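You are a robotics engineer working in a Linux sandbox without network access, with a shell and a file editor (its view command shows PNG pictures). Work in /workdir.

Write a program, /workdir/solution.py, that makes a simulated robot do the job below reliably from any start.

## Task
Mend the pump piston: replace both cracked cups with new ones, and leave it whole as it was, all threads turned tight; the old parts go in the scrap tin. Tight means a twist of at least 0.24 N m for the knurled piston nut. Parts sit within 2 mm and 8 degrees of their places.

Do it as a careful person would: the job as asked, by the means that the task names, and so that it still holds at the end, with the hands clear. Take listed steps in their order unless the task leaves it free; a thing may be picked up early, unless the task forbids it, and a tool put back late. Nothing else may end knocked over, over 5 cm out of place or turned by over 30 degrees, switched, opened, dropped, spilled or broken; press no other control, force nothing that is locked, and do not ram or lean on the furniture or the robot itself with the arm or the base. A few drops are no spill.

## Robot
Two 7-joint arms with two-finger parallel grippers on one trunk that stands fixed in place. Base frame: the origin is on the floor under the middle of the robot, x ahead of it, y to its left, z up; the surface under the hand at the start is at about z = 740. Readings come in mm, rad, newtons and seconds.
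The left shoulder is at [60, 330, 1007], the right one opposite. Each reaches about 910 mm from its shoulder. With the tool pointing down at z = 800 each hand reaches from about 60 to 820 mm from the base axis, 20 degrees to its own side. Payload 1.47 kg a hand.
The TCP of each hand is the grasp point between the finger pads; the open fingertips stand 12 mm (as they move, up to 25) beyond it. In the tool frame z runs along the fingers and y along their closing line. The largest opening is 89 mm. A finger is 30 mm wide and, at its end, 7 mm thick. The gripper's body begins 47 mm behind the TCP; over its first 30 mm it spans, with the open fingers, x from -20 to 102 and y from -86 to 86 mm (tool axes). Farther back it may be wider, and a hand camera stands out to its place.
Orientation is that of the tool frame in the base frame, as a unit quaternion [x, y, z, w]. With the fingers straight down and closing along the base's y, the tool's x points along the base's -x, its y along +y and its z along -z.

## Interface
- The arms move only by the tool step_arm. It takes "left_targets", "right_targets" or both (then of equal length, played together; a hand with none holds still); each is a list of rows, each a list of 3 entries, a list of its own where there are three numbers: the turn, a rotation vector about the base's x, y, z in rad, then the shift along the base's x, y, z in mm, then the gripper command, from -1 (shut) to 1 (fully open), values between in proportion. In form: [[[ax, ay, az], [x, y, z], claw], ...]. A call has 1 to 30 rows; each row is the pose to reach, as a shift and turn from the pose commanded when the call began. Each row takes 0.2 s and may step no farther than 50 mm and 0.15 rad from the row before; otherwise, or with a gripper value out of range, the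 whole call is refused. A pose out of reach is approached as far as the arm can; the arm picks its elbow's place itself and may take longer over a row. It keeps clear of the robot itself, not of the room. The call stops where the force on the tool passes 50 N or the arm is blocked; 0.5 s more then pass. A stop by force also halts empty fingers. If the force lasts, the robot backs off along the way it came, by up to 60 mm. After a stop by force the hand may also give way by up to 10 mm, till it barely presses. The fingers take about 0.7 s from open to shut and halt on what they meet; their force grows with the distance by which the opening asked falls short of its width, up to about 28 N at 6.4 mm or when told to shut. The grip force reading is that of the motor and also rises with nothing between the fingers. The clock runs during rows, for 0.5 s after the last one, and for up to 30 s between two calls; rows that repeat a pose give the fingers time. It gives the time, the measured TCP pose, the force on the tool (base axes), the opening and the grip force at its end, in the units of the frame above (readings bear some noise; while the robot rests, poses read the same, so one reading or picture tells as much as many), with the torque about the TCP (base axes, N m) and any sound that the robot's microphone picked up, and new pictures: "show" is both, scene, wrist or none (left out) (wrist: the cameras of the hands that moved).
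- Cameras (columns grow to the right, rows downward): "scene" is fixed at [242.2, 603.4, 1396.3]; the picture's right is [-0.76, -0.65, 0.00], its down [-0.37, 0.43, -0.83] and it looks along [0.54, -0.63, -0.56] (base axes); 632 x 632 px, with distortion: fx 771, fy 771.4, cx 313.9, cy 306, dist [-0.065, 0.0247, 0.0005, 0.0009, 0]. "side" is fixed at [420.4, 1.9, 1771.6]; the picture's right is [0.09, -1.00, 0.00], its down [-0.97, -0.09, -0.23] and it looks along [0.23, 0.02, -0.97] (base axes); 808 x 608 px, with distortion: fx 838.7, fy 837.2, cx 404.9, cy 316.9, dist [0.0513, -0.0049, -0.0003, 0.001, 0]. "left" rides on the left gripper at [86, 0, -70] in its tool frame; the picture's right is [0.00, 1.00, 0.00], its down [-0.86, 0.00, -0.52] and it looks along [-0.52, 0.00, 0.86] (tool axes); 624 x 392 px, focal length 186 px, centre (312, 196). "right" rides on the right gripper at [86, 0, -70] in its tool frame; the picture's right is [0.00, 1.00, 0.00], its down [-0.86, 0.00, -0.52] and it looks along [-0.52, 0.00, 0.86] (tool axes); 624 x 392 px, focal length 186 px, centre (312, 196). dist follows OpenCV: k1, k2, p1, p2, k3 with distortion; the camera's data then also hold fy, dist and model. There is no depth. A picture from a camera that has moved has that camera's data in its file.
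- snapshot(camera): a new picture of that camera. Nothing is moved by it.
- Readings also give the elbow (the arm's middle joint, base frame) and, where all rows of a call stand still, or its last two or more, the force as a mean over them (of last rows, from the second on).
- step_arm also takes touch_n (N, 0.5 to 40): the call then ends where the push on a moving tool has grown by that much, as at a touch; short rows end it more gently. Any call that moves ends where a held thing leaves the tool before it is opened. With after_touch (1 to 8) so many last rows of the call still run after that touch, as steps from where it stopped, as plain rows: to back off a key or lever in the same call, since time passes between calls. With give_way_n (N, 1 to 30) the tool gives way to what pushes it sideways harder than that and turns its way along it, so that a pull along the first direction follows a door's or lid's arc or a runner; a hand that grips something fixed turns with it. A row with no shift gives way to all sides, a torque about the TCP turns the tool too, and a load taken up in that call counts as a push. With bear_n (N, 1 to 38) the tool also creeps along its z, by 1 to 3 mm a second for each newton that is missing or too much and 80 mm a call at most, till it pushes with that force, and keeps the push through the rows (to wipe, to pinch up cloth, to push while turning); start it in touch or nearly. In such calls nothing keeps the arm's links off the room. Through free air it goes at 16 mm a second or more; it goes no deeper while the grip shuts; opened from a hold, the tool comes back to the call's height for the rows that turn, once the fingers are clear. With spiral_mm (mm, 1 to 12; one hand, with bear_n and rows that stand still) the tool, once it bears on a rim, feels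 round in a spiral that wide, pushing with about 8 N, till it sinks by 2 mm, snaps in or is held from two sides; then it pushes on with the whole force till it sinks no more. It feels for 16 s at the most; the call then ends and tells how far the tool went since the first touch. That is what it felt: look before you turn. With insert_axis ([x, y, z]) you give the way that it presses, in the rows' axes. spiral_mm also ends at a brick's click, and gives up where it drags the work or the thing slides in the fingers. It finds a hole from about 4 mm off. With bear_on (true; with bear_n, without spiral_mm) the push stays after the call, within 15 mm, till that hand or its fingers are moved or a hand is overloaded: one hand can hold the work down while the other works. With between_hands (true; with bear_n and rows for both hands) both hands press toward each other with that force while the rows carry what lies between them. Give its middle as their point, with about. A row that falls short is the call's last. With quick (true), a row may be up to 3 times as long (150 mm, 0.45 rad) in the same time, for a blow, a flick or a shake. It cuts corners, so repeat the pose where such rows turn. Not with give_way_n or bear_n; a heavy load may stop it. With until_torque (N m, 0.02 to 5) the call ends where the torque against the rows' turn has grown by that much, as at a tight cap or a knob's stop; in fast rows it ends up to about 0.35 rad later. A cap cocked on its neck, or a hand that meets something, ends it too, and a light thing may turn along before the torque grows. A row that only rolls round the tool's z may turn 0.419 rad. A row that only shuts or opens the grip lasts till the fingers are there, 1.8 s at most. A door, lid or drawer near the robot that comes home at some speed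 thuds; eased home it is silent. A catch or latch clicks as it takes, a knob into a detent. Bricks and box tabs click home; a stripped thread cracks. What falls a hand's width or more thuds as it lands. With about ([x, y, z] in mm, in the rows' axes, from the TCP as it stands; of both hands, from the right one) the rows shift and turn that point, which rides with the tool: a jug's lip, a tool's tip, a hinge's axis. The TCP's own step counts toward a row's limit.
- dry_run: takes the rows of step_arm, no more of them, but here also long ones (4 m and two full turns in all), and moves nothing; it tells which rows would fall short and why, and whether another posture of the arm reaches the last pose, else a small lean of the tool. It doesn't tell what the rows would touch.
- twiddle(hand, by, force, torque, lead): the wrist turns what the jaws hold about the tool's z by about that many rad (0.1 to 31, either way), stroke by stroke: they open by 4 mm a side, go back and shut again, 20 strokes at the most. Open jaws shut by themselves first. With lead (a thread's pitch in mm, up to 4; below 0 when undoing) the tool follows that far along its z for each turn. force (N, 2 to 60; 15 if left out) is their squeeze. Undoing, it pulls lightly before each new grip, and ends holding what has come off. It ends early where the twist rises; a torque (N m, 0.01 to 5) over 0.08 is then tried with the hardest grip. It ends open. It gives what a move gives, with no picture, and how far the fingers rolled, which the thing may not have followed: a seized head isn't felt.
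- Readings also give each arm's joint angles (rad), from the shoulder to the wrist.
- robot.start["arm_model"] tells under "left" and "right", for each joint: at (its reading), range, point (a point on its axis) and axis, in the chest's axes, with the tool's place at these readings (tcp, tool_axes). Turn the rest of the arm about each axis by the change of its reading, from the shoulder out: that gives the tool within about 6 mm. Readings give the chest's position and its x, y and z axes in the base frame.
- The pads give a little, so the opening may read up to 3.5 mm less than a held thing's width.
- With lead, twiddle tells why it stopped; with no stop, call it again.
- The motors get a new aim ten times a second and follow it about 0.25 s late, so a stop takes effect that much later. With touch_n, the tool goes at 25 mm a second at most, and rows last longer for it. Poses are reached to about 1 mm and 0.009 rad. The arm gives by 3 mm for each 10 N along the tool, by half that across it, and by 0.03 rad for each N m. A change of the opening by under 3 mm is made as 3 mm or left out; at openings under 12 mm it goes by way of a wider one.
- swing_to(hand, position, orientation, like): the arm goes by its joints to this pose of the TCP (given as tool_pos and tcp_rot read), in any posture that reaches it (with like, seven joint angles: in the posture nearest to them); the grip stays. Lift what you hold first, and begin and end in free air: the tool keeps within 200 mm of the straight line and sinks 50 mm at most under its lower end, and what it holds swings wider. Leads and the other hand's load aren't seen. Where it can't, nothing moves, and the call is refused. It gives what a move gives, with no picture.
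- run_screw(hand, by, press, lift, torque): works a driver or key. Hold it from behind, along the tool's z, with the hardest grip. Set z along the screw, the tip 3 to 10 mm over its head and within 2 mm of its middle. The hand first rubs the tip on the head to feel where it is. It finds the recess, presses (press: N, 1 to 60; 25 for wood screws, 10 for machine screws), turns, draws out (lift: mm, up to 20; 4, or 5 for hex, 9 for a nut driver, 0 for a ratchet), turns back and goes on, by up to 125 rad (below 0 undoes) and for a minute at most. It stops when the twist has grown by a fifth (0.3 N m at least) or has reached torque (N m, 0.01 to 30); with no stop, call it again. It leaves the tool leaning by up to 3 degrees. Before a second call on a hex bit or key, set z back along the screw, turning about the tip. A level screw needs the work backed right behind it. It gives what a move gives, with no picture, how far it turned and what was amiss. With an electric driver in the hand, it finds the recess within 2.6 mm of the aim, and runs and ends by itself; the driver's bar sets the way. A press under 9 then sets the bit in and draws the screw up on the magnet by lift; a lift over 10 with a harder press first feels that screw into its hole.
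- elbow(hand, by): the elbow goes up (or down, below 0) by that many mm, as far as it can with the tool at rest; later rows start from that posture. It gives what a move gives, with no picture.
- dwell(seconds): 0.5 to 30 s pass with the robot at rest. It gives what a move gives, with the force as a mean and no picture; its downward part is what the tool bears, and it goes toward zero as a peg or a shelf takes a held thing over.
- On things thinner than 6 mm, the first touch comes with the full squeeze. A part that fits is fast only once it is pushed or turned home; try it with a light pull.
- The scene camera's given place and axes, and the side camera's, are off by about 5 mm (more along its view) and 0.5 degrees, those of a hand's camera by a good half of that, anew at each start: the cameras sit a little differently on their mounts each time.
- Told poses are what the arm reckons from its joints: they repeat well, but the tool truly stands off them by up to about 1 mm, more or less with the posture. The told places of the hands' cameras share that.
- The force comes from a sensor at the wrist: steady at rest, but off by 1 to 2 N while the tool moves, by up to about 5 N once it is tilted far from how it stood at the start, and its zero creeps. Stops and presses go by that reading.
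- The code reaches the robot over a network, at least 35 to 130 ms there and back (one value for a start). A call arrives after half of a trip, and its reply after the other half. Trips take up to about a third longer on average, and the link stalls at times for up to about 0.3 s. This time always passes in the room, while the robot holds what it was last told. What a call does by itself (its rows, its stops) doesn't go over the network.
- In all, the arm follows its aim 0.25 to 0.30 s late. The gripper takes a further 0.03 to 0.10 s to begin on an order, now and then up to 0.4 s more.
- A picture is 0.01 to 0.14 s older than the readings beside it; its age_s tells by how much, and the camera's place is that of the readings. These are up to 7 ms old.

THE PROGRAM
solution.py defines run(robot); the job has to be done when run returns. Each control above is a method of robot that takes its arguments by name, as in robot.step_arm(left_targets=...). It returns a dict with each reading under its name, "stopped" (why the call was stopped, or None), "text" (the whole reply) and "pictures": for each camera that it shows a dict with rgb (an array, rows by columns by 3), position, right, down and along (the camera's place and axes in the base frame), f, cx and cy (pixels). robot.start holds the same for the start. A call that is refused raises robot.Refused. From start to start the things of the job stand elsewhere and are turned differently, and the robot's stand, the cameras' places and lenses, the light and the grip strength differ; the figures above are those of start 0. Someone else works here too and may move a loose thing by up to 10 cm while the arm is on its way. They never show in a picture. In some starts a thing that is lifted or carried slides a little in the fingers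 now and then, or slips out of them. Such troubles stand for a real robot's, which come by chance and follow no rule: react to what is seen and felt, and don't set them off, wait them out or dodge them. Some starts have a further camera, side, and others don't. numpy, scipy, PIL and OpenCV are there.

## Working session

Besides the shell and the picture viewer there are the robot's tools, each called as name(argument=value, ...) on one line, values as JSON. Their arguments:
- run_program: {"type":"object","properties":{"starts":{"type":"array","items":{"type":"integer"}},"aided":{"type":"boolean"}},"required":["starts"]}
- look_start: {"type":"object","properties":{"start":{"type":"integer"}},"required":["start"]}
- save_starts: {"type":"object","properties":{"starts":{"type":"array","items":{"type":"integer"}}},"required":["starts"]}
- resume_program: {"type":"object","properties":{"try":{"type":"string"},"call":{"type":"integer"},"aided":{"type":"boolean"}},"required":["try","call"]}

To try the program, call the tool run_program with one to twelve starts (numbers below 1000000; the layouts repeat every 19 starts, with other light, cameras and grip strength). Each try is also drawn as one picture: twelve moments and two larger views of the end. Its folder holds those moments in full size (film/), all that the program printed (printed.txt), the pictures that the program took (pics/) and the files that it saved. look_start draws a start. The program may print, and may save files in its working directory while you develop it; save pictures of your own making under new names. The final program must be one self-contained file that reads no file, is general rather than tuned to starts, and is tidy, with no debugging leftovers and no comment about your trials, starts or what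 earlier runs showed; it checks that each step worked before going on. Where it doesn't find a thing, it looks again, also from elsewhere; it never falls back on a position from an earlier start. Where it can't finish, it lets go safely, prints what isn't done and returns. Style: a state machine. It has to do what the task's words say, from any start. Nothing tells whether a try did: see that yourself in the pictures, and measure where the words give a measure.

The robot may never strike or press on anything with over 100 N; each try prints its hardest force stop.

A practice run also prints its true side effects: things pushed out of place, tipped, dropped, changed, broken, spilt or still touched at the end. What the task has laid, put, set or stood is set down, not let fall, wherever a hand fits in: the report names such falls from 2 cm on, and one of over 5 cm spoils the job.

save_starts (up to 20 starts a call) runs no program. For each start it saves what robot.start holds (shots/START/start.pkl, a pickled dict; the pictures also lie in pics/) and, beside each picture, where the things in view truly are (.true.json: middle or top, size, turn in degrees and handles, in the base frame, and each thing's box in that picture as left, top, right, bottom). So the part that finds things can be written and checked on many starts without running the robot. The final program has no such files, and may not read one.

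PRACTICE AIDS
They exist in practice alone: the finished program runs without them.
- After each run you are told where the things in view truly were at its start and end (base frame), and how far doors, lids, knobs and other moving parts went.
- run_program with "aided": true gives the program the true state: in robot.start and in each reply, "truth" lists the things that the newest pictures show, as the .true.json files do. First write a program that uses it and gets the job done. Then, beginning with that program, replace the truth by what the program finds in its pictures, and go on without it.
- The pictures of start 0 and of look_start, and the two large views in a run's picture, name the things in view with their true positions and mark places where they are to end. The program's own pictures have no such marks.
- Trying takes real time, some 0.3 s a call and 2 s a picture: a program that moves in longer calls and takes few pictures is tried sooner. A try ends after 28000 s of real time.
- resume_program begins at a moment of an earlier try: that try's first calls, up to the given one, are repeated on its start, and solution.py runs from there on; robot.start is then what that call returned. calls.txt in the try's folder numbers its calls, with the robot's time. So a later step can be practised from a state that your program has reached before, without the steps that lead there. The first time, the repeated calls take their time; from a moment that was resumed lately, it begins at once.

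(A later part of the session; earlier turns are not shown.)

View /workdir/o.png

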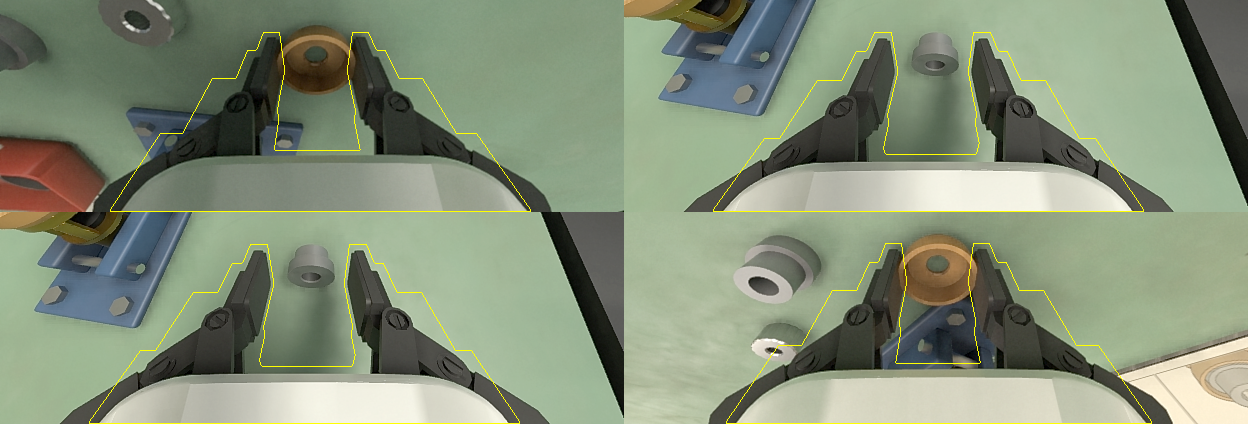

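```bash
cd /workdir && wc -l src/* && cat src/a_head.py src/b_view.py
```

```text
  255 src/a_head.py
  143 src/b_view.py
  223 src/c_find.py
  232 src/d_arm.py
  550 src/e_job.py
   60 src/z_debug.py
 1463 total
"""Mend the pump piston: strip it, scrap the cracked cups, rebuild it with new ones, tighten the nut.

Lengths are in mm, angles of the hand in degrees, all in the robot's base frame unless named "tool".
"""
import itertools
from collections import Counter
from dataclasses import dataclass, replace
from functools import cached_property

import cv2
import numpy as np
from scipy.optimize import least_squares
from scipy.spatial.transform import Rotation

X, Y, Z = np.eye(3)
TABLE_Z = 740.0
FULL_GAP = 88.9
WORKSPACE = np.array([(180.0, -620.0), (920.0, 620.0)])

# The piston: seats are the heights of the parts' undersides above the table.
OLD_STACK = ["cracked cup", "spacer", "cracked cup", "follower", "nut"]
NEW_STACK = ["cup", "spacer", "cup", "follower", "nut"]
SEATS = [75.0, 79.0, 102.0, 106.0, 129.0]
NUT_SEAT, THREAD_START, ROD_TOP, PITCH = SEATS[-1], 139.2, 143.7, 1.75

# Its fixture (a bolted plate with a clamp) and the scrap tin: half lengths and widths, and heights.
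PLATE_HALF, PLATE_HEIGHT = np.array([75.0, 45.0]), 8.0
CLAMP_HALF, CLAMP_HEIGHT = np.array([41.0, 44.0]), 36.0
BOLTS_AT, BOLT_RADIUS, BOLT_HEIGHT = np.array([62.0, 31.0]), 10.0, 15.0
TIN_HALF, TIN_HEIGHT, TIN_FLOOR = np.array([79.5, 54.5]), 34.0, 4.0

# Colours as (log red/green, log blue/green), less those of the table in the same picture.
TABLE, PLAIN, BLUE, RED, ORANGE, BRASS, HIDDEN = range(7)
COLOURS = np.array([(0, 0), (.19, .14), (.02, .42), (1.13, -.08), (.52, -.34), (.45, -.85)], np.float32)

# Shares of a part's outline that a picture has to show: to count as something in the way, and as that part.
SOMETHING, SURE = .45, .65
TRUSTED = .5                # only a look from close by gives more

# A hand camera's nominal place and its right, down and viewing axes, in the tool frame.
MOUNT = np.array([86.2, 0.0, -70.2])
MOUNT_AXES = np.array([[0, 1, 0], [-.8561, 0, -.5168], [-.5168, 0, .8561]])

SAFE_Z = TABLE_Z + 196.0    # with the TCP at this height, hand and load pass over the piston
ARM_SPAN = 636.0            # from shoulder to wrist, a little short of the straight arm
ROLL = (30.0, 330.0)        # the wrist's range, as the hand's yaw against the arm's bearing
SLIDE = 10.0                # a part may have slid this far down between the fingers
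TIGHT = 0.36                # N m, with a margin over the 0.24 asked for


class Setback(Exception):
    """A step did not work out; the job looks again and goes on from what it finds."""


# ---------------------------------------------------------------- geometry

def unit(v):
    return v / np.linalg.norm(v, axis=-1, keepdims=True)


def heading(degrees):
    return np.array([np.cos(np.radians(degrees)), np.sin(np.radians(degrees)), 0.0])


def at(place, z):
    return np.array([place[0], place[1], z], float)


def apart(a, b):
    return np.linalg.norm(np.asarray(a)[..., :2] - np.asarray(b)[..., :2], axis=-1)


def lattice(*ticks):
    return np.stack(np.meshgrid(*ticks, indexing="ij"), -1).reshape(-1, len(ticks)).astype(float)


def spokes(axis, count):
    """Unit vectors all round an axis."""
    first = unit(np.cross(axis, Y if abs(axis[1]) < .9 else X))
    angle = np.arange(count)[:, None] * 2 * np.pi / count
    return np.cos(angle) * first + np.sin(angle) * np.cross(axis, first)


def fingertip(gap):
    """How far the fingertips stand beyond the TCP: they swing on 55 mm links."""
    return np.sqrt(55.0 ** 2 - (35.465 - (FULL_GAP - gap) / 2) ** 2) - 30.04


def finger_boxes(gap):
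    """The fingers and their links as (x, y, z) ranges in the tool frame."""
    y, z = gap / 2, fingertip(gap)
    one = [((-16, 16), (y, y + 8), (z - 17, z)), ((-16, 16), (y, y + 13), (z - 42, z - 17)),
           ((-16, 16), (y - 2, y + 24), (z - 60, z - 36)), ((-8, 8), (20, max(y + 36, 62)), (-75, z - 56))]
    return one + [(bx, (-by[1], -by[0]), bz) for bx, by, bz in one]


HAND_BOXES = [((-20, 20), (-38, 38), (-92, -47)), ((-38, 38), (-38, 38), (-180, -92)),       # body
              ((72, 106), (-16, 16), (-100, -60)), ((38, 72), (-7, 7), (-130, -90)),         # camera and strut
              ((-62, -38), (-25, 25), (-140, -90)), ((-45, 45), (-45, 45), (-280, -180))]    # plug box and wrist


def hand_points(gap):
    """Points over the hand's boxes, in the tool frame."""
    def corners(box, spacing):
        return lattice(*(np.linspace(a, b, int(np.ceil((b - a) / d)) + 1) for (a, b), d in zip(box, spacing)))

    return np.vstack([corners(box, (8, 30, 30)) for box in finger_boxes(gap)]
                     + [corners(box, (24, 24, 50)) for box in HAND_BOXES])


@dataclass(frozen=True)
class Pose:
    """The TCP, the hand's yaw, and its tilt about the closing line (above 0 the camera dips)."""
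    tcp: np.ndarray
    yaw: float
    tilt: float = 0.0

    @cached_property
    def axes(self):
        return Rotation.from_euler("ZY", [self.yaw, -self.tilt], degrees=True).as_matrix() * (-1, 1, -1)

    def points(self, local):
        return self.tcp + np.asarray(local) @ self.axes.T

    def local(self, point):
        return (point - self.tcp) @ self.axes

    def raised(self, by):
        return replace(self, tcp=self.tcp + by * Z)

    def level(self, z):
        return replace(self, tcp=at(self.tcp, z))

    def towards(self, other, share):
        return Pose(*(a + (b - a) * share for a, b in
                      ((self.tcp, other.tcp), (self.yaw, other.yaw), (self.tilt, other.tilt))))

    def bringing(self, local, point):
        """This turn of the hand, shifted so that its tool point `local` lies at `point`."""
        return replace(self, tcp=point - self.axes @ local)


@dataclass(frozen=True)
class Shape:
    """A turned part: its half section as (radius, height) corners, and how it is gripped."""
    section: tuple
    colour: int
    width: float            # between the pads, when it stands upright
    girth: float            # between the pads, when it has fallen over
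    hold: float             # the fingertips' height above its underside
    soft: bool = False
    symmetric: bool = False     # it looks the same upside down

    @property
    def radius(self):
        return max(r for r, _ in self.section)

    @property
    def height(self):
        return max(h for _, h in self.section)

    @cached_property
    def solid(self):
        raster = np.zeros((160, 160), np.uint8)
        cv2.fillPoly(raster, [np.round(np.array(self.section) * 4 + (0, 8)).astype(np.int32)], 1)
        return cv2.erode(raster, np.ones((3, 3), np.uint8)) > 0

    def rings(self, centre, axis, count=24):
        return np.vstack([centre + r * spokes(axis, count) + (h - self.height / 2) * axis
                          for r, h in self.section])

    def outline(self, centre, axis, eye):
        """Points and directions of the edges that are seen from eye."""
        points, tangents = [], []
        for r, h in self.section:
            round_ = spokes(axis, int(r * 1.5) + 12)
            points.append(centre + r * round_ + (h - self.height / 2) * axis)
            tangents.append(np.cross(axis, round_))
        sight = eye - centre - axis * ((eye - centre) @ axis)
        reach = np.linalg.norm(sight)
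        for (r, low), (r_top, high) in zip(self.section, self.section[1:]):
            if r == r_top and high > low and reach > 1.5 * r:
                heights = np.arange(low + 2, high, 3.0)[:, None] - self.height / 2
                for side in (-1, 1):
                    flank = (sight * r / reach + side * np.cross(axis, sight) * np.sqrt(1 - (r / reach) ** 2))
                    points.append(centre + flank * r / reach + heights * axis)
                    tangents.append(np.tile(axis, (len(heights), 1)))
        points, tangents = np.vstack(points), np.vstack(tangents)
        rays = points[:, None] - centre + unit(eye - points)[:, None] * np.arange(.8, 58, .8)[:, None]
        along = rays @ axis
        column = np.linalg.norm(rays - along[..., None] * axis, axis=-1) * 4
        row = (along + self.height / 2) * 4 + 8
        blocked = self.solid[tuple(np.clip(np.round([row, column]), 0, 159).astype(int))].any(1)
        return points[~blocked], tangents[~blocked]


CUP_SECTION = ((8.4, 0), (22.5, 0), (26, 15), (22.5, 15), (20, 4), (8.4, 4))
SHAPES = {
    "cup": Shape(CUP_SECTION, ORANGE, 51.5, 50.0, 3.0, soft=True),
    "cracked cup": Shape(CUP_SECTION, PLAIN, 51.5, 50.0, 3.0, soft=True),
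    "spacer": Shape(((8.4, 0), (18.5, 0), (19.2, .8), (19.2, 22.2), (18.5, 23), (8.6, 23), (8.4, 22.8)),
                    BRASS, 38.6, 38.6, 12.5, symmetric=True),
    "follower": Shape(((8.4, 0), (19.1, 0), (19.1, 9.7), (14.8, 10), (14.8, 23), (8.4, 23)),
                      PLAIN, 29.5, 38.2, 12.5),
    "nut": Shape(((6.2, 0), (16.6, 0), (17.6, 1.2), (17.6, 13.8), (16.6, 15), (6.8, 15), (6.0, 14)),
                 PLAIN, 35.6, 35.6, 3.0, symmetric=True),
}


@dataclass(eq=False)
class Part:
    kind: str
    centre: np.ndarray
    axis: np.ndarray        # from its underside to its top
    score: float = 0.0      # how well its outline fits the picture
    trust: float = 0.0      # that, weighed by how much of it was in view and from how near

    @property
    def shape(self):
        return SHAPES[self.kind]

    @property
    def upright(self):
        return self.axis[2] > .6

    @property
    def on_its_side(self):
        return abs(self.axis[2]) <= .6

    def points(self):
        return self.shape.rings(self.centre, self.axis)


@dataclass(eq=False)
class Rectangle:
    centre: np.ndarray
    yaw: float
    half: np.ndarray

    def point(self, u, v, z):
        return at(self.centre, z) + np.multiply.outer(u, heading(self.yaw)) \
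            + np.multiply.outer(v, heading(self.yaw + 90))

    def corners(self, z):
        return self.point(*(lattice((-1, 1), (-1, 1)) * self.half).T, z)

    def box(self, height):
        return np.vstack([self.corners(TABLE_Z), self.corners(TABLE_Z + height)])

    def distance(self, points):
        """Level distance from its border; below zero inside."""
        local = (points[..., :2] - self.centre[:2]) @ np.array([heading(self.yaw), heading(self.yaw + 90)])[:, :2].T
        over = np.abs(local) - self.half
        return np.linalg.norm(np.maximum(over, 0), axis=-1) + np.minimum(over.max(-1), 0)


# ---------------------------------------------------------------- seeing

class View:
    """A picture of a hand camera, with its colours sorted and the hand itself masked."""

    def __init__(self, picture, correction, gap):
        u, _, vt = np.linalg.svd(np.array([picture[k] for k in ("right", "down", "along")], float))
        self.axes = u @ vt
        self.tool_axes = self.axes.T @ MOUNT_AXES
        self.tcp = np.array(picture["position"], float) - self.tool_axes @ MOUNT
        self.eye = self.from_tool(MOUNT + correction)
        self.focal, self.middle = picture["f"], np.array([picture["cx"], picture["cy"]]) - .5
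        self.rgb = np.asarray(picture["rgb"], np.float32)
        self.gap = gap

        log = np.log(cv2.GaussianBlur(self.rgb, (0, 0), .8) + 8)
        self.tones = np.dstack([log[..., 0] - log[..., 1], log[..., 2] - log[..., 1], log[..., 1]])
        greenish = (self.tones[..., :2] < -.06).all(2)
        if greenish.any():
            self.tones -= np.median(self.tones[greenish], 0)
        misfit = np.linalg.norm(self.tones[:, :, None, :2] - COLOURS, axis=-1)
        self.labels = cv2.medianBlur(misfit.argmin(2).astype(np.uint8), 3)
        self.labels[self.hand_mask] = HIDDEN

    def from_tool(self, points):
        return self.tcp + np.asarray(points) @ self.tool_axes.T

    def project(self, points):
        local = (points - self.eye) @ self.axes.T
        return local[..., :2] / np.maximum(local[..., 2:], 1.0) * self.focal + self.middle

    def ground(self, pixels, z):
        """Where the pixels' rays meet the level z."""
        flat = (np.asarray(pixels, float) - self.middle) / self.focal
        rays = np.concatenate([flat, np.ones_like(flat[..., :1])], -1) @ self.axes
        return self.eye + rays * (z - self.eye[2]) / np.minimum(rays[..., 2:], -1e-3)

    def covered(self, *bodies, margin=0):
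        """The pixels within the convex outlines of these sets of points."""
        mask = np.zeros(self.rgb.shape[:2], np.uint8)
        for points in bodies:
            pixels = np.clip(self.project(points), -3000, 3000)
            cv2.fillConvexPoly(mask, cv2.convexHull(np.round(pixels).astype(np.int32)), 1)
        return cv2.dilate(mask, np.ones((2 * margin + 1,) * 2, np.uint8)) > 0

    @cached_property
    def hand_mask(self):
        boxes = finger_boxes(self.gap) + [((-20, 22), (-40, 40), (-70, -45))]
        return self.covered(*(self.from_tool(lattice(*box)) for box in boxes), margin=2)

    def hide(self, *bodies):
        self.labels[self.covered(*bodies, margin=3)] = HIDDEN

    def labels_at(self, points):
        pixels = np.round(self.project(points)).astype(int)
        inside = ((pixels >= 0) & (pixels < self.labels.shape[::-1])).all(-1)
        pixels[~inside] = 0
        return np.where(inside, self.labels[pixels[..., 1], pixels[..., 0]], HIDDEN)

    def share(self, points, *colours):
        """The share of these colours among those of the points that aren't hidden."""
        labels = self.labels_at(points)
        return np.isin(labels, colours).sum(-1) / np.maximum((labels != HIDDEN).sum(-1), 1)

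    @staticmethod
    def sample(image, pixels):
        grid = pixels.astype(np.float32).reshape(-1, pixels.shape[-2], 2)
        return cv2.remap(image, grid, None, cv2.INTER_LINEAR).reshape(pixels.shape[:-1] + image.shape[2:])

    @cached_property
    def structure(self):
        weighted = self.tones * np.float32([2, 2, 1])
        gx, gy = (cv2.Scharr(weighted, cv2.CV_32F, *order, scale=1 / 32) for order in ((1, 0), (0, 1)))
        return np.dstack([(gx * gx).sum(2), (gx * gy).sum(2), (gy * gy).sum(2)])

    def normals(self, points, tangents):
        return unit(self.project(points + .1 * tangents) - self.project(points) + 1e-9)[..., ::-1] * (1, -1)

    def edges(self, points, normals):
        """The picture's contrast across and along the edges through these points."""
        xx, xy, yy = np.moveaxis(self.sample(self.structure, self.project(points)), -1, 0)
        across = xx * normals[..., 0] ** 2 + 2 * xy * normals[..., 0] * normals[..., 1] + yy * normals[..., 1] ** 2
        return np.sqrt(np.maximum(across, 0)), np.sqrt(np.maximum(xx + yy - across, 0))


def search(merit, spans, step, finest):
    """The best of a lattice of offsets, refined down to the finest step."""
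    best = np.zeros(len(spans))
    while True:
        tries = best + lattice(*(np.arange(-np.ceil(s / step), np.ceil(s / step) + 1) * step for s in spans))
        best = tries[np.argmax(merit(tries))]
        if step <= finest:
            return best
        spans, step = [step] * len(spans), step / 3


def camera_correction(view):
    """How far the camera sits off its nominal place, from the outline of the wide open fingers."""
    lines = [((14.9, 47.5, 10.1), (14.9, 50.5, 10.1), (1, 0, 1)), ((14.9, 51.5, 9), (14.9, 51.5, -3), (0, 1, 0)),
             ((11, 45.1, 11.9), (-11, 45.1, 11.9), (0, -1, 0)), ((-16.3, 45.1, 7), (-16.3, 45.1, -14), (0, -1, 0))]
    points, normals = [], []
    for line, side in itertools.product(lines, (1, -1)):
        start, end, outward = np.array(line) * (1, side, 1)
        on_edge = view.from_tool(np.linspace(start, end, 10))
        normal = view.normals(on_edge, view.tool_axes @ unit(end - start))
        away = view.project(on_edge + view.tool_axes @ outward) - view.project(on_edge)
        points.append(on_edge)
        normals.append(normal * np.sign((normal * away).sum(1, keepdims=True)))
    points, normals = np.vstack(points), np.vstack(normals)
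    grey = cv2.GaussianBlur(view.rgb.mean(2), (0, 0), .7)
    moves = MOUNT_AXES @ view.tool_axes.T

    def contrast(shifts):
        pixels = view.project(points - (shifts @ moves)[:, None])
        rise = view.sample(grey, pixels + .7 * normals) - view.sample(grey, pixels - .7 * normals)
        return np.sqrt(np.maximum(rise, 0)).mean(1)

    sight = unit(MOUNT_AXES @ -MOUNT + (0, 0, 8))
    basis = np.array([X, np.cross(sight, X), 2.5 * sight])
    shift = search(lambda tries: contrast(tries @ basis), (6, 6, 5), .6, .05) @ basis
    return shift @ MOUNT_AXES, contrast(shift[None])[0] ** 2


def refine(view, part, span):
    """Shift a part on its floor until its outline lies on the picture's edges."""
    for finest in (1.0, .1):
        points, tangents = part.shape.outline(part.centre, part.axis, view.eye)
        seen = view.labels_at(points) != HIDDEN
        if seen.mean() < .3:
            return replace(part, score=0.0, trust=0.0)
        points, normals = points[seen], view.normals(points[seen], tangents[seen])

        def merit(tries):
            across, along = view.edges(points + (tries @ [X, Y])[:, None], normals)
            return (np.log1p(across / .05) - np.log1p(along / .05)).mean(1)

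        shift = at(search(merit, (span, span), 1.0, finest), 0)
        part, span = replace(part, centre=part.centre + shift), 2
    across, along = view.edges(points + shift, normals)
    score = float(np.mean((across > .02) & (across > 2.5 * along)))
    near = np.linalg.norm(part.centre - view.eye) < 200
    return replace(part, score=score, trust=score * seen.mean() * (1 if near else TRUSTED))
```

```bash
cd /workdir && cat src/c_find.py
```

```text
def in_workspace(points):
    return ((points[..., :2] > WORKSPACE[0]) & (points[..., :2] < WORKSPACE[1])).all(-1)


def blobs(mask, least=12):
    """The (column, row) pixels of each connected piece of a mask."""
    mask = cv2.morphologyEx(mask.astype(np.uint8), cv2.MORPH_OPEN, np.ones((3, 3), np.uint8))
    count, index, stats, _ = cv2.connectedComponentsWithStats(mask)
    return [np.argwhere(index == i)[:, ::-1] for i in range(1, count) if stats[i, cv2.CC_STAT_AREA] >= least]


def find_box(views, colour, half, height):
    """The box of this colour and size that stands on the table, from its border against the table."""
    levels = (TABLE_Z + 1, TABLE_Z + height / 2, TABLE_Z + height)
    border, body = [], []
    for view in views:
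        mask = cv2.dilate((view.labels == colour).astype(np.uint8), np.ones((3, 3), np.uint8))
        rim = mask > cv2.erode(mask, np.ones((3, 3), np.uint8))
        rim &= cv2.dilate((view.labels == TABLE).astype(np.uint8), np.ones((5, 5), np.uint8)) > 0
        pieces = [p for p in blobs(mask, 150) if in_workspace(view.ground(p.mean(0), TABLE_Z))]
        piece = max(pieces, key=lambda p: rim[p[:, 1], p[:, 0]].sum(), default=None)
        if piece is not None and rim[piece[:, 1], piece[:, 0]].sum() >= 25:
            border.append([view.ground(piece[rim[piece[:, 1], piece[:, 0]]], z) for z in levels])
            body.append([view.ground(piece[::len(piece) // 100], z) for z in levels])
    if not border:
        return None
    border, body = np.concatenate(border, 1), np.concatenate(body, 1)

    def misfit(guess):
        box = Rectangle(guess[:2], guess[2], half)
        return np.concatenate([box.distance(border).min(0), np.maximum(box.distance(body).min(0), 0)])

    middle = np.median(body[1], 0)[:2]
    fit = min((least_squares(misfit, [*middle, yaw], loss="cauchy", f_scale=2) for yaw in (0, 45, 90, 135)),
              key=lambda f: f.cost)
    box = Rectangle(fit.x[:2], fit.x[2], half)
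    sides = box.point(*(np.array([(1, 0), (0, 1), (-1, 0), (0, -1)]) * half).T, 0) - at(box.centre, 0)
    facing = ((border[2] - at(box.centre, 0)) @ (sides / (sides ** 2).sum(1, keepdims=True)).T).argmax(1)
    good = np.abs(fit.fun[:border.shape[1]]) < 5
    sides_seen = (np.bincount(facing[good], minlength=4) >= 12).sum()
    return box if good.mean() > .7 and sides_seen >= 3 else None


def resting(kind, place, axis, floor):
    """A part of this kind that lies on a level floor with its axis so."""
    part = Part(kind, at(place, 0), axis)
    return replace(part, centre=at(place, floor - part.points()[:, 2].min()))


def identify(view, pixels, kinds, floor):
    """The kind and pose that explain a blob best: upright, upside down or on its side."""
    def fits(axes_of, handicap):
        for kind in kinds:
            for axis in axes_of(SHAPES[kind]):
                part = resting(kind, (0, 0), axis, floor)
                part.centre = view.ground(pixels.mean(0), part.centre[2])
                expected = view.covered(part.points()).sum()
                if .25 * expected < len(pixels) < 1.5 * expected:
                    fit = refine(view, part, 7 if len(pixels) > .7 * expected else 14)
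                    inside = view.covered(fit.points(), margin=1)[pixels[:, 1], pixels[:, 0]].mean()
                    yield replace(fit, score=fit.score * inside ** 2 - handicap)

    found = [*fits(lambda shape: [Z], 0), *fits(lambda shape: [] if shape.symmetric else [-Z], .03)]
    if not any(fit.score > SURE for fit in found):
        found += fits(lambda shape: [heading(a) for a in range(0, 180 if shape.symmetric else 360, 15)], .1)
    return max(found, key=lambda fit: fit.score, default=None)


def find_parts(view, bench, within):
    """The loose parts within this distance of the camera."""
    parts, tin = [], bench.tin
    warm = np.isin(view.labels, (ORANGE, BRASS))
    plain = (view.labels == PLAIN) & (cv2.dilate(warm.astype(np.uint8), np.ones((3, 3), np.uint8)) == 0)
    if tin is not None:
        plain &= ~view.covered(tin.box(TIN_HEIGHT), margin=2) \
            | view.covered(replace(tin, half=tin.half - 5).corners(TABLE_Z + TIN_HEIGHT))
    for mask in (warm, plain):
        kinds = [kind for kind in bench.loose_kinds() if (SHAPES[kind].colour == PLAIN) == (mask is plain)]
        for pixels in blobs(mask, 40):
            place = view.ground(pixels.mean(0), TABLE_Z + 10)
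            if in_workspace(place) and apart(place, view.eye) < within \
                    and view.share(at(place, TABLE_Z) + 42 * spokes(Z, 24), TABLE, RED, BLUE) > .3:
                part = identify(view, pixels, kinds, bench.floor_at(place))
                if part is not None and part.score > SOMETHING:
                    parts.append(part)
    parts.sort(key=lambda p: -p.score)
    return [p for i, p in enumerate(parts) if all(apart(p.centre, q.centre) > 25 for q in parts[:i])]


def find_rod_end(view, guess, span):
    """The rod's axis, from the dark ring between its end and the nut, and that ring's contrast."""
    rings = np.array([r * spokes(Z, 36) for r in (3.8, 5.7, 7.6)]) + at(guess, TABLE_Z + ROD_TOP)
    light = np.log(view.rgb.mean(2) + 10)

    def contrast(tries):
        shifts = np.pad(tries, ((0, 0), (0, 1)))[:, None, None]
        inner, ring, outer = np.moveaxis(view.sample(light, view.project(rings + shifts)), 1, 0)
        return np.clip(np.minimum(inner, outer) - ring, -.3, .4).mean(1)

    shift = search(contrast, (span, span), .45, .06)
    return at(guess[:2] + shift, 0), contrast(shift[None])[0]


def height_on_rod(view, rod, kind, seat):
    """The height at which a part of this kind fits the top of the stack best, and how well it fits there."""
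    shape = SHAPES[kind]
    inner, outer = sorted(r for r, h in shape.section if h == shape.height)
    round_ = spokes(Z, 48)
    round_ = round_[round_ @ unit(at(view.eye - rod, 0)) > -.85]
    top = at(rod, TABLE_Z + seat + shape.height)
    normals = view.normals(top + outer * round_, np.cross(Z, round_))

    tries = lattice(np.arange(-2, ROD_TOP + 2 - seat, .4), np.arange(-1, 1.1, .25))
    centres = (top + tries @ np.array([Z, view.tool_axes[:, 1]]))[:, None]
    across, along = view.edges(centres + outer * round_, normals)
    face = centres + (outer - min(3, (outer - inner) / 2)) * round_
    alike = (PLAIN,) if shape.colour == PLAIN else (ORANGE, BRASS)
    colour = .3 * view.share(face, shape.colour) + .7 * view.share(face, *alike)
    merits = np.tanh((across - along) / .08).mean(1) * colour
    return seat + tries[merits.argmax(), 0], merits.max()


class Bench:
    """What is known of the table: the piston, the tin, the loose parts and the clutter round them."""
    CELL = 5.0

    def __init__(self):
        self.plate = self.rod = self.tin = None
        self.stack = list(OLD_STACK)    # what is on the rod, from below
        self.parts = []
        self.misses = []                # poses in which a hand failed to take a part
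        self.cells = np.stack(np.meshgrid(np.arange(100, 1100, self.CELL), np.arange(-700, 700, self.CELL),
                                          [TABLE_Z], indexing="ij"), -1)[:, :, 0]
        self.bare = np.zeros(self.cells.shape[:2], bool)
        self.covered = np.zeros(self.cells.shape[:2], bool)
        self.room = np.full(self.cells.shape[:2], 1e3, np.float32)

    @property
    def clamp(self):
        return replace(self.plate, half=CLAMP_HALF)

    @property
    def bolts(self):
        return replace(self.plate, half=BOLTS_AT).corners(TABLE_Z)

    def loose_kinds(self):
        return list((Counter(OLD_STACK) | Counter(NEW_STACK)) - Counter(self.stack))

    def in_tin(self, place):
        return self.tin is not None and self.tin.distance(place) < -10

    def floor_at(self, place):
        return TABLE_Z + TIN_FLOOR * self.in_tin(place) + PLATE_HEIGHT * (self.plate.distance(place) < 0)

    def part_at(self, place, within=28):
        return min((p for p in self.parts if apart(p.centre, place) < within),
                   key=lambda p: apart(p.centre, place), default=None)

    def forget(self, part):
        self.parts = [p for p in self.parts if p is not part]

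    def piston_bodies(self):
        def turned(place, *rings):
            return np.vstack([at(place, TABLE_Z + z) + r * spokes(Z, 16) for r, z in rings])

        return [turned(self.rod, (28, 20), (29, 118), (20, 146)), self.clamp.box(CLAMP_HEIGHT)] \
            + [turned(bolt, (BOLT_RADIUS, PLATE_HEIGHT), (BOLT_RADIUS, BOLT_HEIGHT)) for bolt in self.bolts]

    def update(self, view, within=300.0):
        """Take in a picture: things found in it are noted, things gone from their places are forgotten."""
        view.hide(*self.piston_bodies())
        tin = find_box([view], RED, TIN_HALF, TIN_HEIGHT)
        if tin is not None:
            self.tin = tin
        elif self.tin is not None:
            inner = replace(self.tin, half=.8 * self.tin.half).corners(TABLE_Z + TIN_HEIGHT)
            if np.mean(view.labels_at(inner) == TABLE) >= .5:
                self.tin = None
        known = self.parts
        self.parts = [p for p in known if np.isin(view.labels_at(p.points()), (TABLE, RED, BLUE)).mean() < .8]
        for new in find_parts(view, self, within):
            twin = min((p for p in known if p.kind == new.kind), key=lambda p: apart(p.centre, new.centre), default=new)
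            if new.shape.symmetric and twin.axis @ new.axis < -.1:
                new.axis = -new.axis
            old = self.part_at(new.centre)
            if old is None or new.trust > min(old.trust, TRUSTED + .1):
                self.forget(old)
                self.parts.append(new)

    def map_clutter(self, views):
        """Note where these pictures show neither bare table nor a known thing."""
        for view in views:
            view.hide(*(at(p.centre, 0) + (p.points() - at(p.centre, 0)) * (1.2, 1.2, 1) for p in self.parts))
            view.hide(replace(self.plate, half=PLATE_HALF + 4).box(PLATE_HEIGHT))
            if self.tin is not None:
                view.hide(replace(self.tin, half=TIN_HALF + 8).box(TIN_HEIGHT))
            labels = view.labels_at(self.cells)
            self.bare |= labels == TABLE
            self.covered |= (labels != HIDDEN) & (labels != TABLE)
        clutter = cv2.morphologyEx((self.covered & ~self.bare).astype(np.uint8), cv2.MORPH_OPEN, np.ones((7, 7)))
        self.room = cv2.distanceTransform(1 - clutter, cv2.DIST_L2, 5) * self.CELL - self.CELL

    def room_at(self, points):
        index = np.round((points[..., :2] - self.cells[0, 0, :2]) / self.CELL).astype(int)
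        index = np.clip(index, 0, np.array(self.room.shape) - 1)
        return self.room[index[..., 0], index[..., 1]]

    def clearance(self, points, but=None):
        """The least distance of these points from anything that stands on the table."""
        outlines = [(apart(points, self.rod) - 28, ROD_TOP + 1), (self.clamp.distance(points), CLAMP_HEIGHT),
                    (self.plate.distance(points), PLATE_HEIGHT - 2)]
        outlines += [(apart(points, bolt) - BOLT_RADIUS, BOLT_HEIGHT) for bolt in self.bolts]
        if self.tin is not None:
            outlines.append((np.abs(self.tin.distance(points) + 1.5) - 1.5, TIN_HEIGHT))
        outlines += [(apart(points, p.centre) - p.shape.radius, p.points()[:, 2].max() - TABLE_Z)
                     for p in self.parts if p is not but]
        least = self.room_at(points).min()
        for beside, height in outlines:
            above = points[:, 2] - TABLE_Z - height
            least = min(least, (np.hypot(np.maximum(beside, 0), np.maximum(above, 0))
                                + np.minimum(np.maximum(beside, above), 0)).min())
        return least
```

```bash
cd /workdir && cat src/d_arm.py src/z_debug.py mk.sh sub.py
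```

```text
# ---------------------------------------------------------------- moving

class Arm:
    """One arm. It keeps track of the pose last commanded, since rows are given from that."""

    def __init__(self, robot, name):
        self.robot, self.name = robot, name
        self.side = 1 if name == "left" else -1
        start = robot.start
        self.shoulder = start["chest position"] + np.array(start["arm_model"][name]["point"][1]) @ start["chest axes"]
        self.correction = np.zeros(3)
        self.opening = FULL_GAP
        self.held = None        # the part between the fingers, in the tool frame
        self.grip = None        # the way in which it is held
        self.reading = start
        self.adopt_measured()

    def read(self, what):
        return np.array(self.reading[f"{self.name}_{what}"], float)

    @property
    def gap(self):
        return float(self.read("finger_gap"))

    def adopt_measured(self):
        self.aim, self.aim_axes = self.read("tool_pos"), Rotation.from_quat(self.read("tcp_rot")).as_matrix()
        (_, closing, along), height = self.aim_axes.T, self.aim_axes[2]
        yaw = np.degrees(np.arctan2(-closing[0], closing[1]))
        by_wrist = self.bearing(self.aim) + self.side * (180 + np.degrees(self.read("joint angles")[6]))
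        yaw += 360 * np.round((by_wrist - yaw) / 360)
        self.pose = Pose(self.aim, yaw, np.degrees(np.arctan2(along @ heading(yaw), -height[2])))

    def bearing(self, place):
        return np.degrees(np.arctan2(place[1] - self.shoulder[1], place[0] - self.shoulder[0]))

    def over(self, place, z, roll, tilt=0.0):
        return Pose(at(place, z), self.bearing(place) + self.side * roll, tilt)

    def stretch(self, pose):
        """The distance from shoulder to wrist in this pose."""
        along = pose.axes[:, 2]
        to_shoulder = self.shoulder - (pose.tcp - 247 * along)
        return np.hypot(np.linalg.norm(np.cross(to_shoulder, along)) - 76, to_shoulder @ along)

    def reaches(self, pose):
        """Whether this pose and the way down to it are in reach, with the wrist not bent too far."""
        along, outward = pose.axes[:, 2], heading(self.bearing(pose.tcp))
        return along @ outward > -.3 and abs(along @ np.cross(Z, outward)) < .6 \
            and all(200 < self.stretch(p) < ARM_SPAN for p in (pose, pose.level(SAFE_Z)))

    def forearm(self, pose):
        """Points under the outer part of the forearm, as if the arm were straight."""
        wrist = pose.tcp - 247 * pose.axes[:, 2]
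        inward = unit(self.shoulder - wrist)
        sideways = np.cross(Z, inward)
        return wrist + lattice((40, 80, 120, 170, 220), (-35, 0, 35)) @ [inward, sideways] - 65 * Z

    def call(self, rows, **options):
        claw = float(np.clip(2 * self.opening / FULL_GAP - 1, -1, 1))
        rows = [[[float(a) for a in turn], [float(d) for d in shift], claw] for turn, shift in rows]
        self.reading = self.robot.step_arm(**{f"{self.name}_targets": rows}, **options)
        return self.reading["stopped"]

    def play(self, rows, end, **options):
        """Run rows that end at the pose `end`; tell why they were stopped, if they were."""
        stopped = self.call(rows, **options)
        if stopped or "bear_n" in options:
            self.adopt_measured()
            return stopped
        turn, shift = rows[-1]
        self.pose, self.aim = end, self.aim + shift
        self.aim_axes = Rotation.from_rotvec(turn).as_matrix() @ self.aim_axes
        return None

    def slide(self, goal, step, rest=1, **options):
        """Go straight towards a pose, and tell what stopped the arm, if anything did."""
        start = self.pose
        count = int(np.ceil(max(np.linalg.norm(goal.tcp - start.tcp) / step,
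                                (abs(goal.yaw - start.yaw) + abs(goal.tilt - start.tilt)) / 7.5, .1)))
        path = [start.towards(goal, k / count) for k in range(1, count + 1)] + [goal] * rest
        for first in range(0, len(path), 22):
            poses = path[first:first + 22]
            rows = [(Rotation.from_matrix(p.axes @ self.aim_axes.T).as_rotvec(), p.tcp - self.aim) for p in poses]
            stopped = self.play(rows, poses[-1], **options)
            self.check_hold()
            if stopped:
                return stopped
        return None

    def move(self, goal, step=40.0, rest=0):
        """Go straight to a pose through free air, and make up for it once if the arm ends beside it."""
        for tolerance in (2.0 if rest else 4.0, 5.0):
            stopped = self.slide(goal, step, rest)
            if stopped:
                raise Setback(f"the {self.name} arm was stopped: {stopped}")
            if np.linalg.norm(self.read("tool_pos") - self.aim) < tolerance:
                return
            self.adopt_measured()
        raise Setback(f"the {self.name} arm fell short of its goal")

    def travel(self, goal, rest=0):
        """Go up, across and down to a pose. A tilted hand is turned only where there is reach to spare."""
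        def drawn_in(pose):
            excess = max(0.0, apart(pose.tcp, self.shoulder) - 660) if pose.tilt else 0.0
            return replace(pose, tcp=pose.tcp - excess * heading(self.bearing(pose.tcp)))

        up, over = (pose.level(max(pose.tcp[2], SAFE_Z)) for pose in (self.pose, goal))
        way = [up, over]
        if abs(up.yaw - over.yaw) + abs(up.tilt - over.tilt) > 12:
            way = [up, drawn_in(up), drawn_in(over), over]
        for pose in way:
            if not same(pose, self.pose) and not same(pose, goal):
                self.move(pose)
        self.move(goal, rest=rest)

    def roll(self, degrees, rise=0.0, step=22.0, **options):
        """Turn the upright hand about its own axis, anticlockwise from above, rising on the way."""
        count = int(np.ceil(abs(degrees) / step))
        rows = [(Z * np.radians(degrees) * k / count, Z * rise * k / count) for k in range(1, count + 1)]
        return self.play(rows, replace(self.pose.raised(rise), yaw=self.pose.yaw + degrees), **options)

    def set_opening(self, opening):
        self.opening = opening
        for _ in range(2):
            if not self.play([(0 * Z, 0 * Z)], self.pose):
                return

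    def shut_on(self, part, grip):
        """Shut the fingers, soft parts only a little, and see that the opening is then the part's width."""
        self.grip = grip
        self.set_opening(grip.width - 7 if part.shape.soft else 0)
        short = 5.5 if part.shape.soft else 2.2
        if not -short < self.gap - grip.width < (2.2 if part.upright else 4):
            raise Setback(f"the {part.kind} is not between the fingers")
        self.held = Part(part.kind, grip.local, part.axis @ self.pose.axes)

    def still_holds(self):
        return self.held is not None and self.gap > self.opening + 1.5

    def check_hold(self):
        if self.held is not None and not self.still_holds():
            raise Setback(f"the {self.held.kind} slipped out of the {self.name} hand")

    def release(self, room=14.0):
        self.held = None
        self.set_opening(min(max(self.grip.width, self.gap) + room, FULL_GAP))

    def load(self, pose):
        """The held part as it lies with the hand in this pose."""
        return Part(self.held.kind, pose.points(self.held.centre), pose.axes @ self.held.axis)

    def lowest(self, pose):
        """The height of the lowest point of fingers and load with the hand in this pose."""
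        tips = pose.points(lattice((-15, 15), [0], [fingertip(self.gap)]))
        return np.vstack([tips, self.load(pose).points()])[:, 2].min()

    def look(self):
        picture = self.robot.snapshot(camera=self.name)["pictures"][self.name]
        return View(picture, self.correction, self.gap)

    def go_home(self):
        self.travel(self.over(self.shoulder + 250 * X, TABLE_Z + 260, ROLL[0]))


def same(a, b):
    return np.linalg.norm(a.tcp - b.tcp) < 2 and abs(a.yaw - b.yaw) + abs(a.tilt - b.tilt) < 1


# ---------------------------------------------------------------- gripping

TILTS = (0, 10, -10, 15, -15, 20, -20, 25, -25, 30, -30, 35, -35)


@dataclass(frozen=True, eq=False)
class Grip:
    """A way to hold a part."""
    tilt: float
    local: np.ndarray       # the part's middle, in the tool frame
    width: float
    yaws: tuple = ()        # the yaws that suit the part as it lies; any, if there are none
    tip: float = 0.0        # the change of tilt before it is set down


def level_grip(part, tilt=0.0):
    """The grip on a part that stands on one of its faces."""
    shape = part.shape
    width = shape.width if part.upright else shape.girth
    sin, cos = np.sin(np.radians(tilt)), np.cos(np.radians(tilt))
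    x, rise = 14 * sin, shape.height / 2 - shape.hold
    z = fingertip(width) - (rise - (15 * np.sign(tilt) - x) * sin) / cos
    return Grip(tilt, np.array([x, 0, z]), width)


def side_grip(part, tilt, width, angles, tip=0.0):
    """A grip on a part that lies on its side, with the hand's yaw at these angles to its axis."""
    yaw = np.degrees(np.arctan2(part.axis[1], part.axis[0]))
    return Grip(tilt, np.array([5 * np.sign(tip), 0, fingertip(width) - 6]), width, tuple(yaw + np.array(angles)), tip)


def carrying_grips(part):
    """Grips that move a part as it lies."""
    if not part.on_its_side:
        return [level_grip(part, tilt) for tilt in TILTS]
    return [side_grip(part, tilt, width, angles) for tilt in (0, 20, -20)
            for width, angles in ((part.shape.girth, (0, 180)), (part.shape.height, (90, 270)))]


def righting_grips(part):
    """Grips that turn a fallen part: from its head on to its side, and from there on to its foot."""
    girth = part.shape.girth
    if part.on_its_side:
        return [side_grip(part, tilt, girth, [180 if tip < 0 else 0], tip)
                for tilt, tip in ((15, -68), (0, -55), (30, -65), (-30, 60))]
    if part.upright or part.kind == "cracked cup":
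        return []
    return [Grip(30, np.array([7, 0, fingertip(girth) - 1.5]), girth, tip=-85)]


def plan_hand(arm, bench, centre, grip, room=16.0, but=None):
    """The best pose for this arm to hold a part at centre with this grip, as (cost, pose), or None."""
    rolls = arm.side * (np.array(grip.yaws) - arm.bearing(centre)) % 360 if grip.yaws else np.arange(0, 360, 10)
    hand, options = hand_points(grip.width + room), []
    for roll in rolls[(ROLL[0] <= rolls) & (rolls <= ROLL[1])]:
        pose = arm.over(centre, 0, roll, grip.tilt).bringing(grip.local, centre)
        if arm.reaches(pose):
            clear = bench.clearance(np.vstack([pose.points(hand), arm.forearm(pose)]), but)
            missed = sum(apart(miss.tcp, pose.tcp) < 30 and abs(miss.axes[:, 1] @ pose.axes[:, 1]) > .8
                         for miss in bench.misses)
            if clear > 4:
                options.append((60 / min(clear, 30) + abs(grip.tilt) / 5 + roll / 400 + 10 * missed, pose))
    return min(options, key=lambda option: option[0], default=None)


# ================================================================ development harness
import pickle, time, traceback, io, contextlib
LOG=open('log.txt','w'); VIEWS=[]; STATE={'truth':[],'n':0,'clock':0}
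def log(*a): print(*a,file=LOG,flush=True)
def rr(v,n=1): return np.round(np.asarray(v,float),n).tolist()
def true_near(c):
    T=[t for t in STATE['truth'] if 'centre' in t]
    if not T: return ''
    t=min(T,key=lambda t:np.linalg.norm(np.array(t['centre'])-c)); return f"TRUE {t['name']} {t['centre']} tilt {t['tilt']} yaw {t['yaw']} z {t['foot_top_z']}"
def TRACE(what,arm,*a):
    if what=='pick': log(f"  PICK {a[0].kind} {rr(a[0].centre)} {rr(a[0].axis,2)} {a[0].score:.2f}",true_near(a[0].centre))
class Proxy:
    def __init__(s,r): s.r=r; s.start=r.start; s.Refused=r.Refused
    def __getattr__(s,name):
        def f(**k):
            try: r=getattr(s.r,name)(**k)
            except s.Refused as e: log('REFUSED',name,e); STATE['n']+=1; raise
            STATE['n']+=1
            if r.get('pictures') and 'truth' in r: STATE['truth']=r['truth']
            h='left' if 'left_targets' in k else 'right' if 'right_targets' in k else k.get('hand')
            if h and h+'_tool_pos' in r:
                STATE['clock']=r['clock']; rows=k.get(h+'_targets',[[[0]*3,[0]*3,0]])
                ex=[l for l in r['text'].split('\n') if not l.startswith(('left_','right_','clock','chest','stop')) and 'joints allow' not in l]
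                log(f"{STATE['n']:4d} t={r['clock']:.1f} {h[0]} {name[:4]} n{len(rows)} d={rr(rows[-1][1])} w={np.linalg.norm(rows[-1][0]):.2f} p={r[h+'_tool_pos']} F={r[h+'_ft_force']} Tz={r[h+'_ft_torque'][2]} g={r[h+'_finger_gap']}/{r[h+'_grip_force']} j7={r[h+'_joint angles'][6]:.2f} el={r[h+'_elbow'][2]:.0f}",{a:b for a,b in k.items() if 'targets' not in a} or '',(r['stopped'] or '')[:150],ex or '')
                if any('heard' in l for l in ex): print('  call',STATE['n'],ex)
            return r
        return f
_look=Arm.look
def look(s):
    v=_look(s); VIEWS.append(dict(n=STATE['n'],hand=s.name,corr=s.correction,gap=s.gap,truth=STATE['truth'],held=None if s.held is None else (s.held.kind,s.held.centre,s.held.axis),state=STATE.get('state'),stack=list(STATE['job'].stack)))
    log(f"{STATE['n']:4d} look {s.name}",'' if s.held is None else ('held',s.held.kind,rr(s.load(s.pose).centre),true_near(s.load(s.pose).centre))); return v
Arm.look=look
_update=Bench.update
def update(s,view,*a,**k):
    t=time.process_time(); r=_update(s,view,*a,**k)
    log('  BENCH',None if s.tin is None else (rr(s.tin.centre),round(float(s.tin.yaw%180))),[(p.kind,*rr(p.centre[:2]),rr(p.axis[2],0),round(float(p.score),2),round(float(p.trust),2)) for p in s.parts],f'{time.process_time()-t:.1f}s'); return r
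Bench.update=update
_hor=height_on_rod
def height_on_rod(view,rod,kind,seat):
    r=_hor(view,rod,kind,seat); log('  ROD',kind,seat,r,true_near(at(rod,TABLE_Z+seat+SHAPES[kind].height/2))); return r
def _wrap(name):
    f=getattr(Job,name)
    def g(s):
        STATE['state']=name; log('==',name,s.stack,'owed',s.owed,'doubt',s.in_doubt)
        try: return f(s)
        except Setback as e: log('!! SETBACK',e); print(f"[call {STATE['n']}]",end=' '); raise
    g.__name__=name; setattr(Job,name,g)
for _n in 'survey find_rod unscrew strip lift_off park scrap put_in_tin fetch fit screw_on tighten inspect recover withdraw'.split():
    if hasattr(Job,_n): _wrap(_n)
Job.SETBACKS=12
def run(robot):
    job=Job(Proxy(robot))
    STATE['job']=job
    try:
        MAIN(job) if 'MAIN' in globals() else job.run()
    except Exception: log(traceback.format_exc()); print(traceback.format_exc()[-700:])
    print('fitter',job.fitter.name,'rod',None if job.bench.rod is None else rr(job.bench.rod[:2]),'calls',STATE['n'],'looks',len(VIEWS),'steps',job.steps,'clock',STATE['clock'])
    pickle.dump(dict(views=VIEWS,rod=job.bench.rod,room=job.bench.room,fixture=None if job.bench.plate is None else (job.bench.plate.centre,job.bench.plate.yaw)),open('views.pkl','wb'))
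#!/bin/bash
# mk.sh [final | extra.py]
cd /workdir
if [ "$1" = final ]; then cat src/[a-e]_*.py | grep -v '^ *TRACE(' > solution.py; else cat src/[a-e]_*.py src/z_debug.py $1 > solution.py; fi
python -c "import solution" && wc -l solution.py
def sub(f,a,b,n=1):
    f={'A':'src/a_head.py','B':'src/b_view.py','C':'src/c_find.py','D':'src/d_arm.py','E':'src/e_job.py','Z':'src/z_debug.py'}.get(f,f)
    s=open(f).read(); assert s.count(a)>=1,(f,a); assert n==0 or s.count(a)==1,('many',f,a); open(f,'w').write(s.replace(a,b))
```

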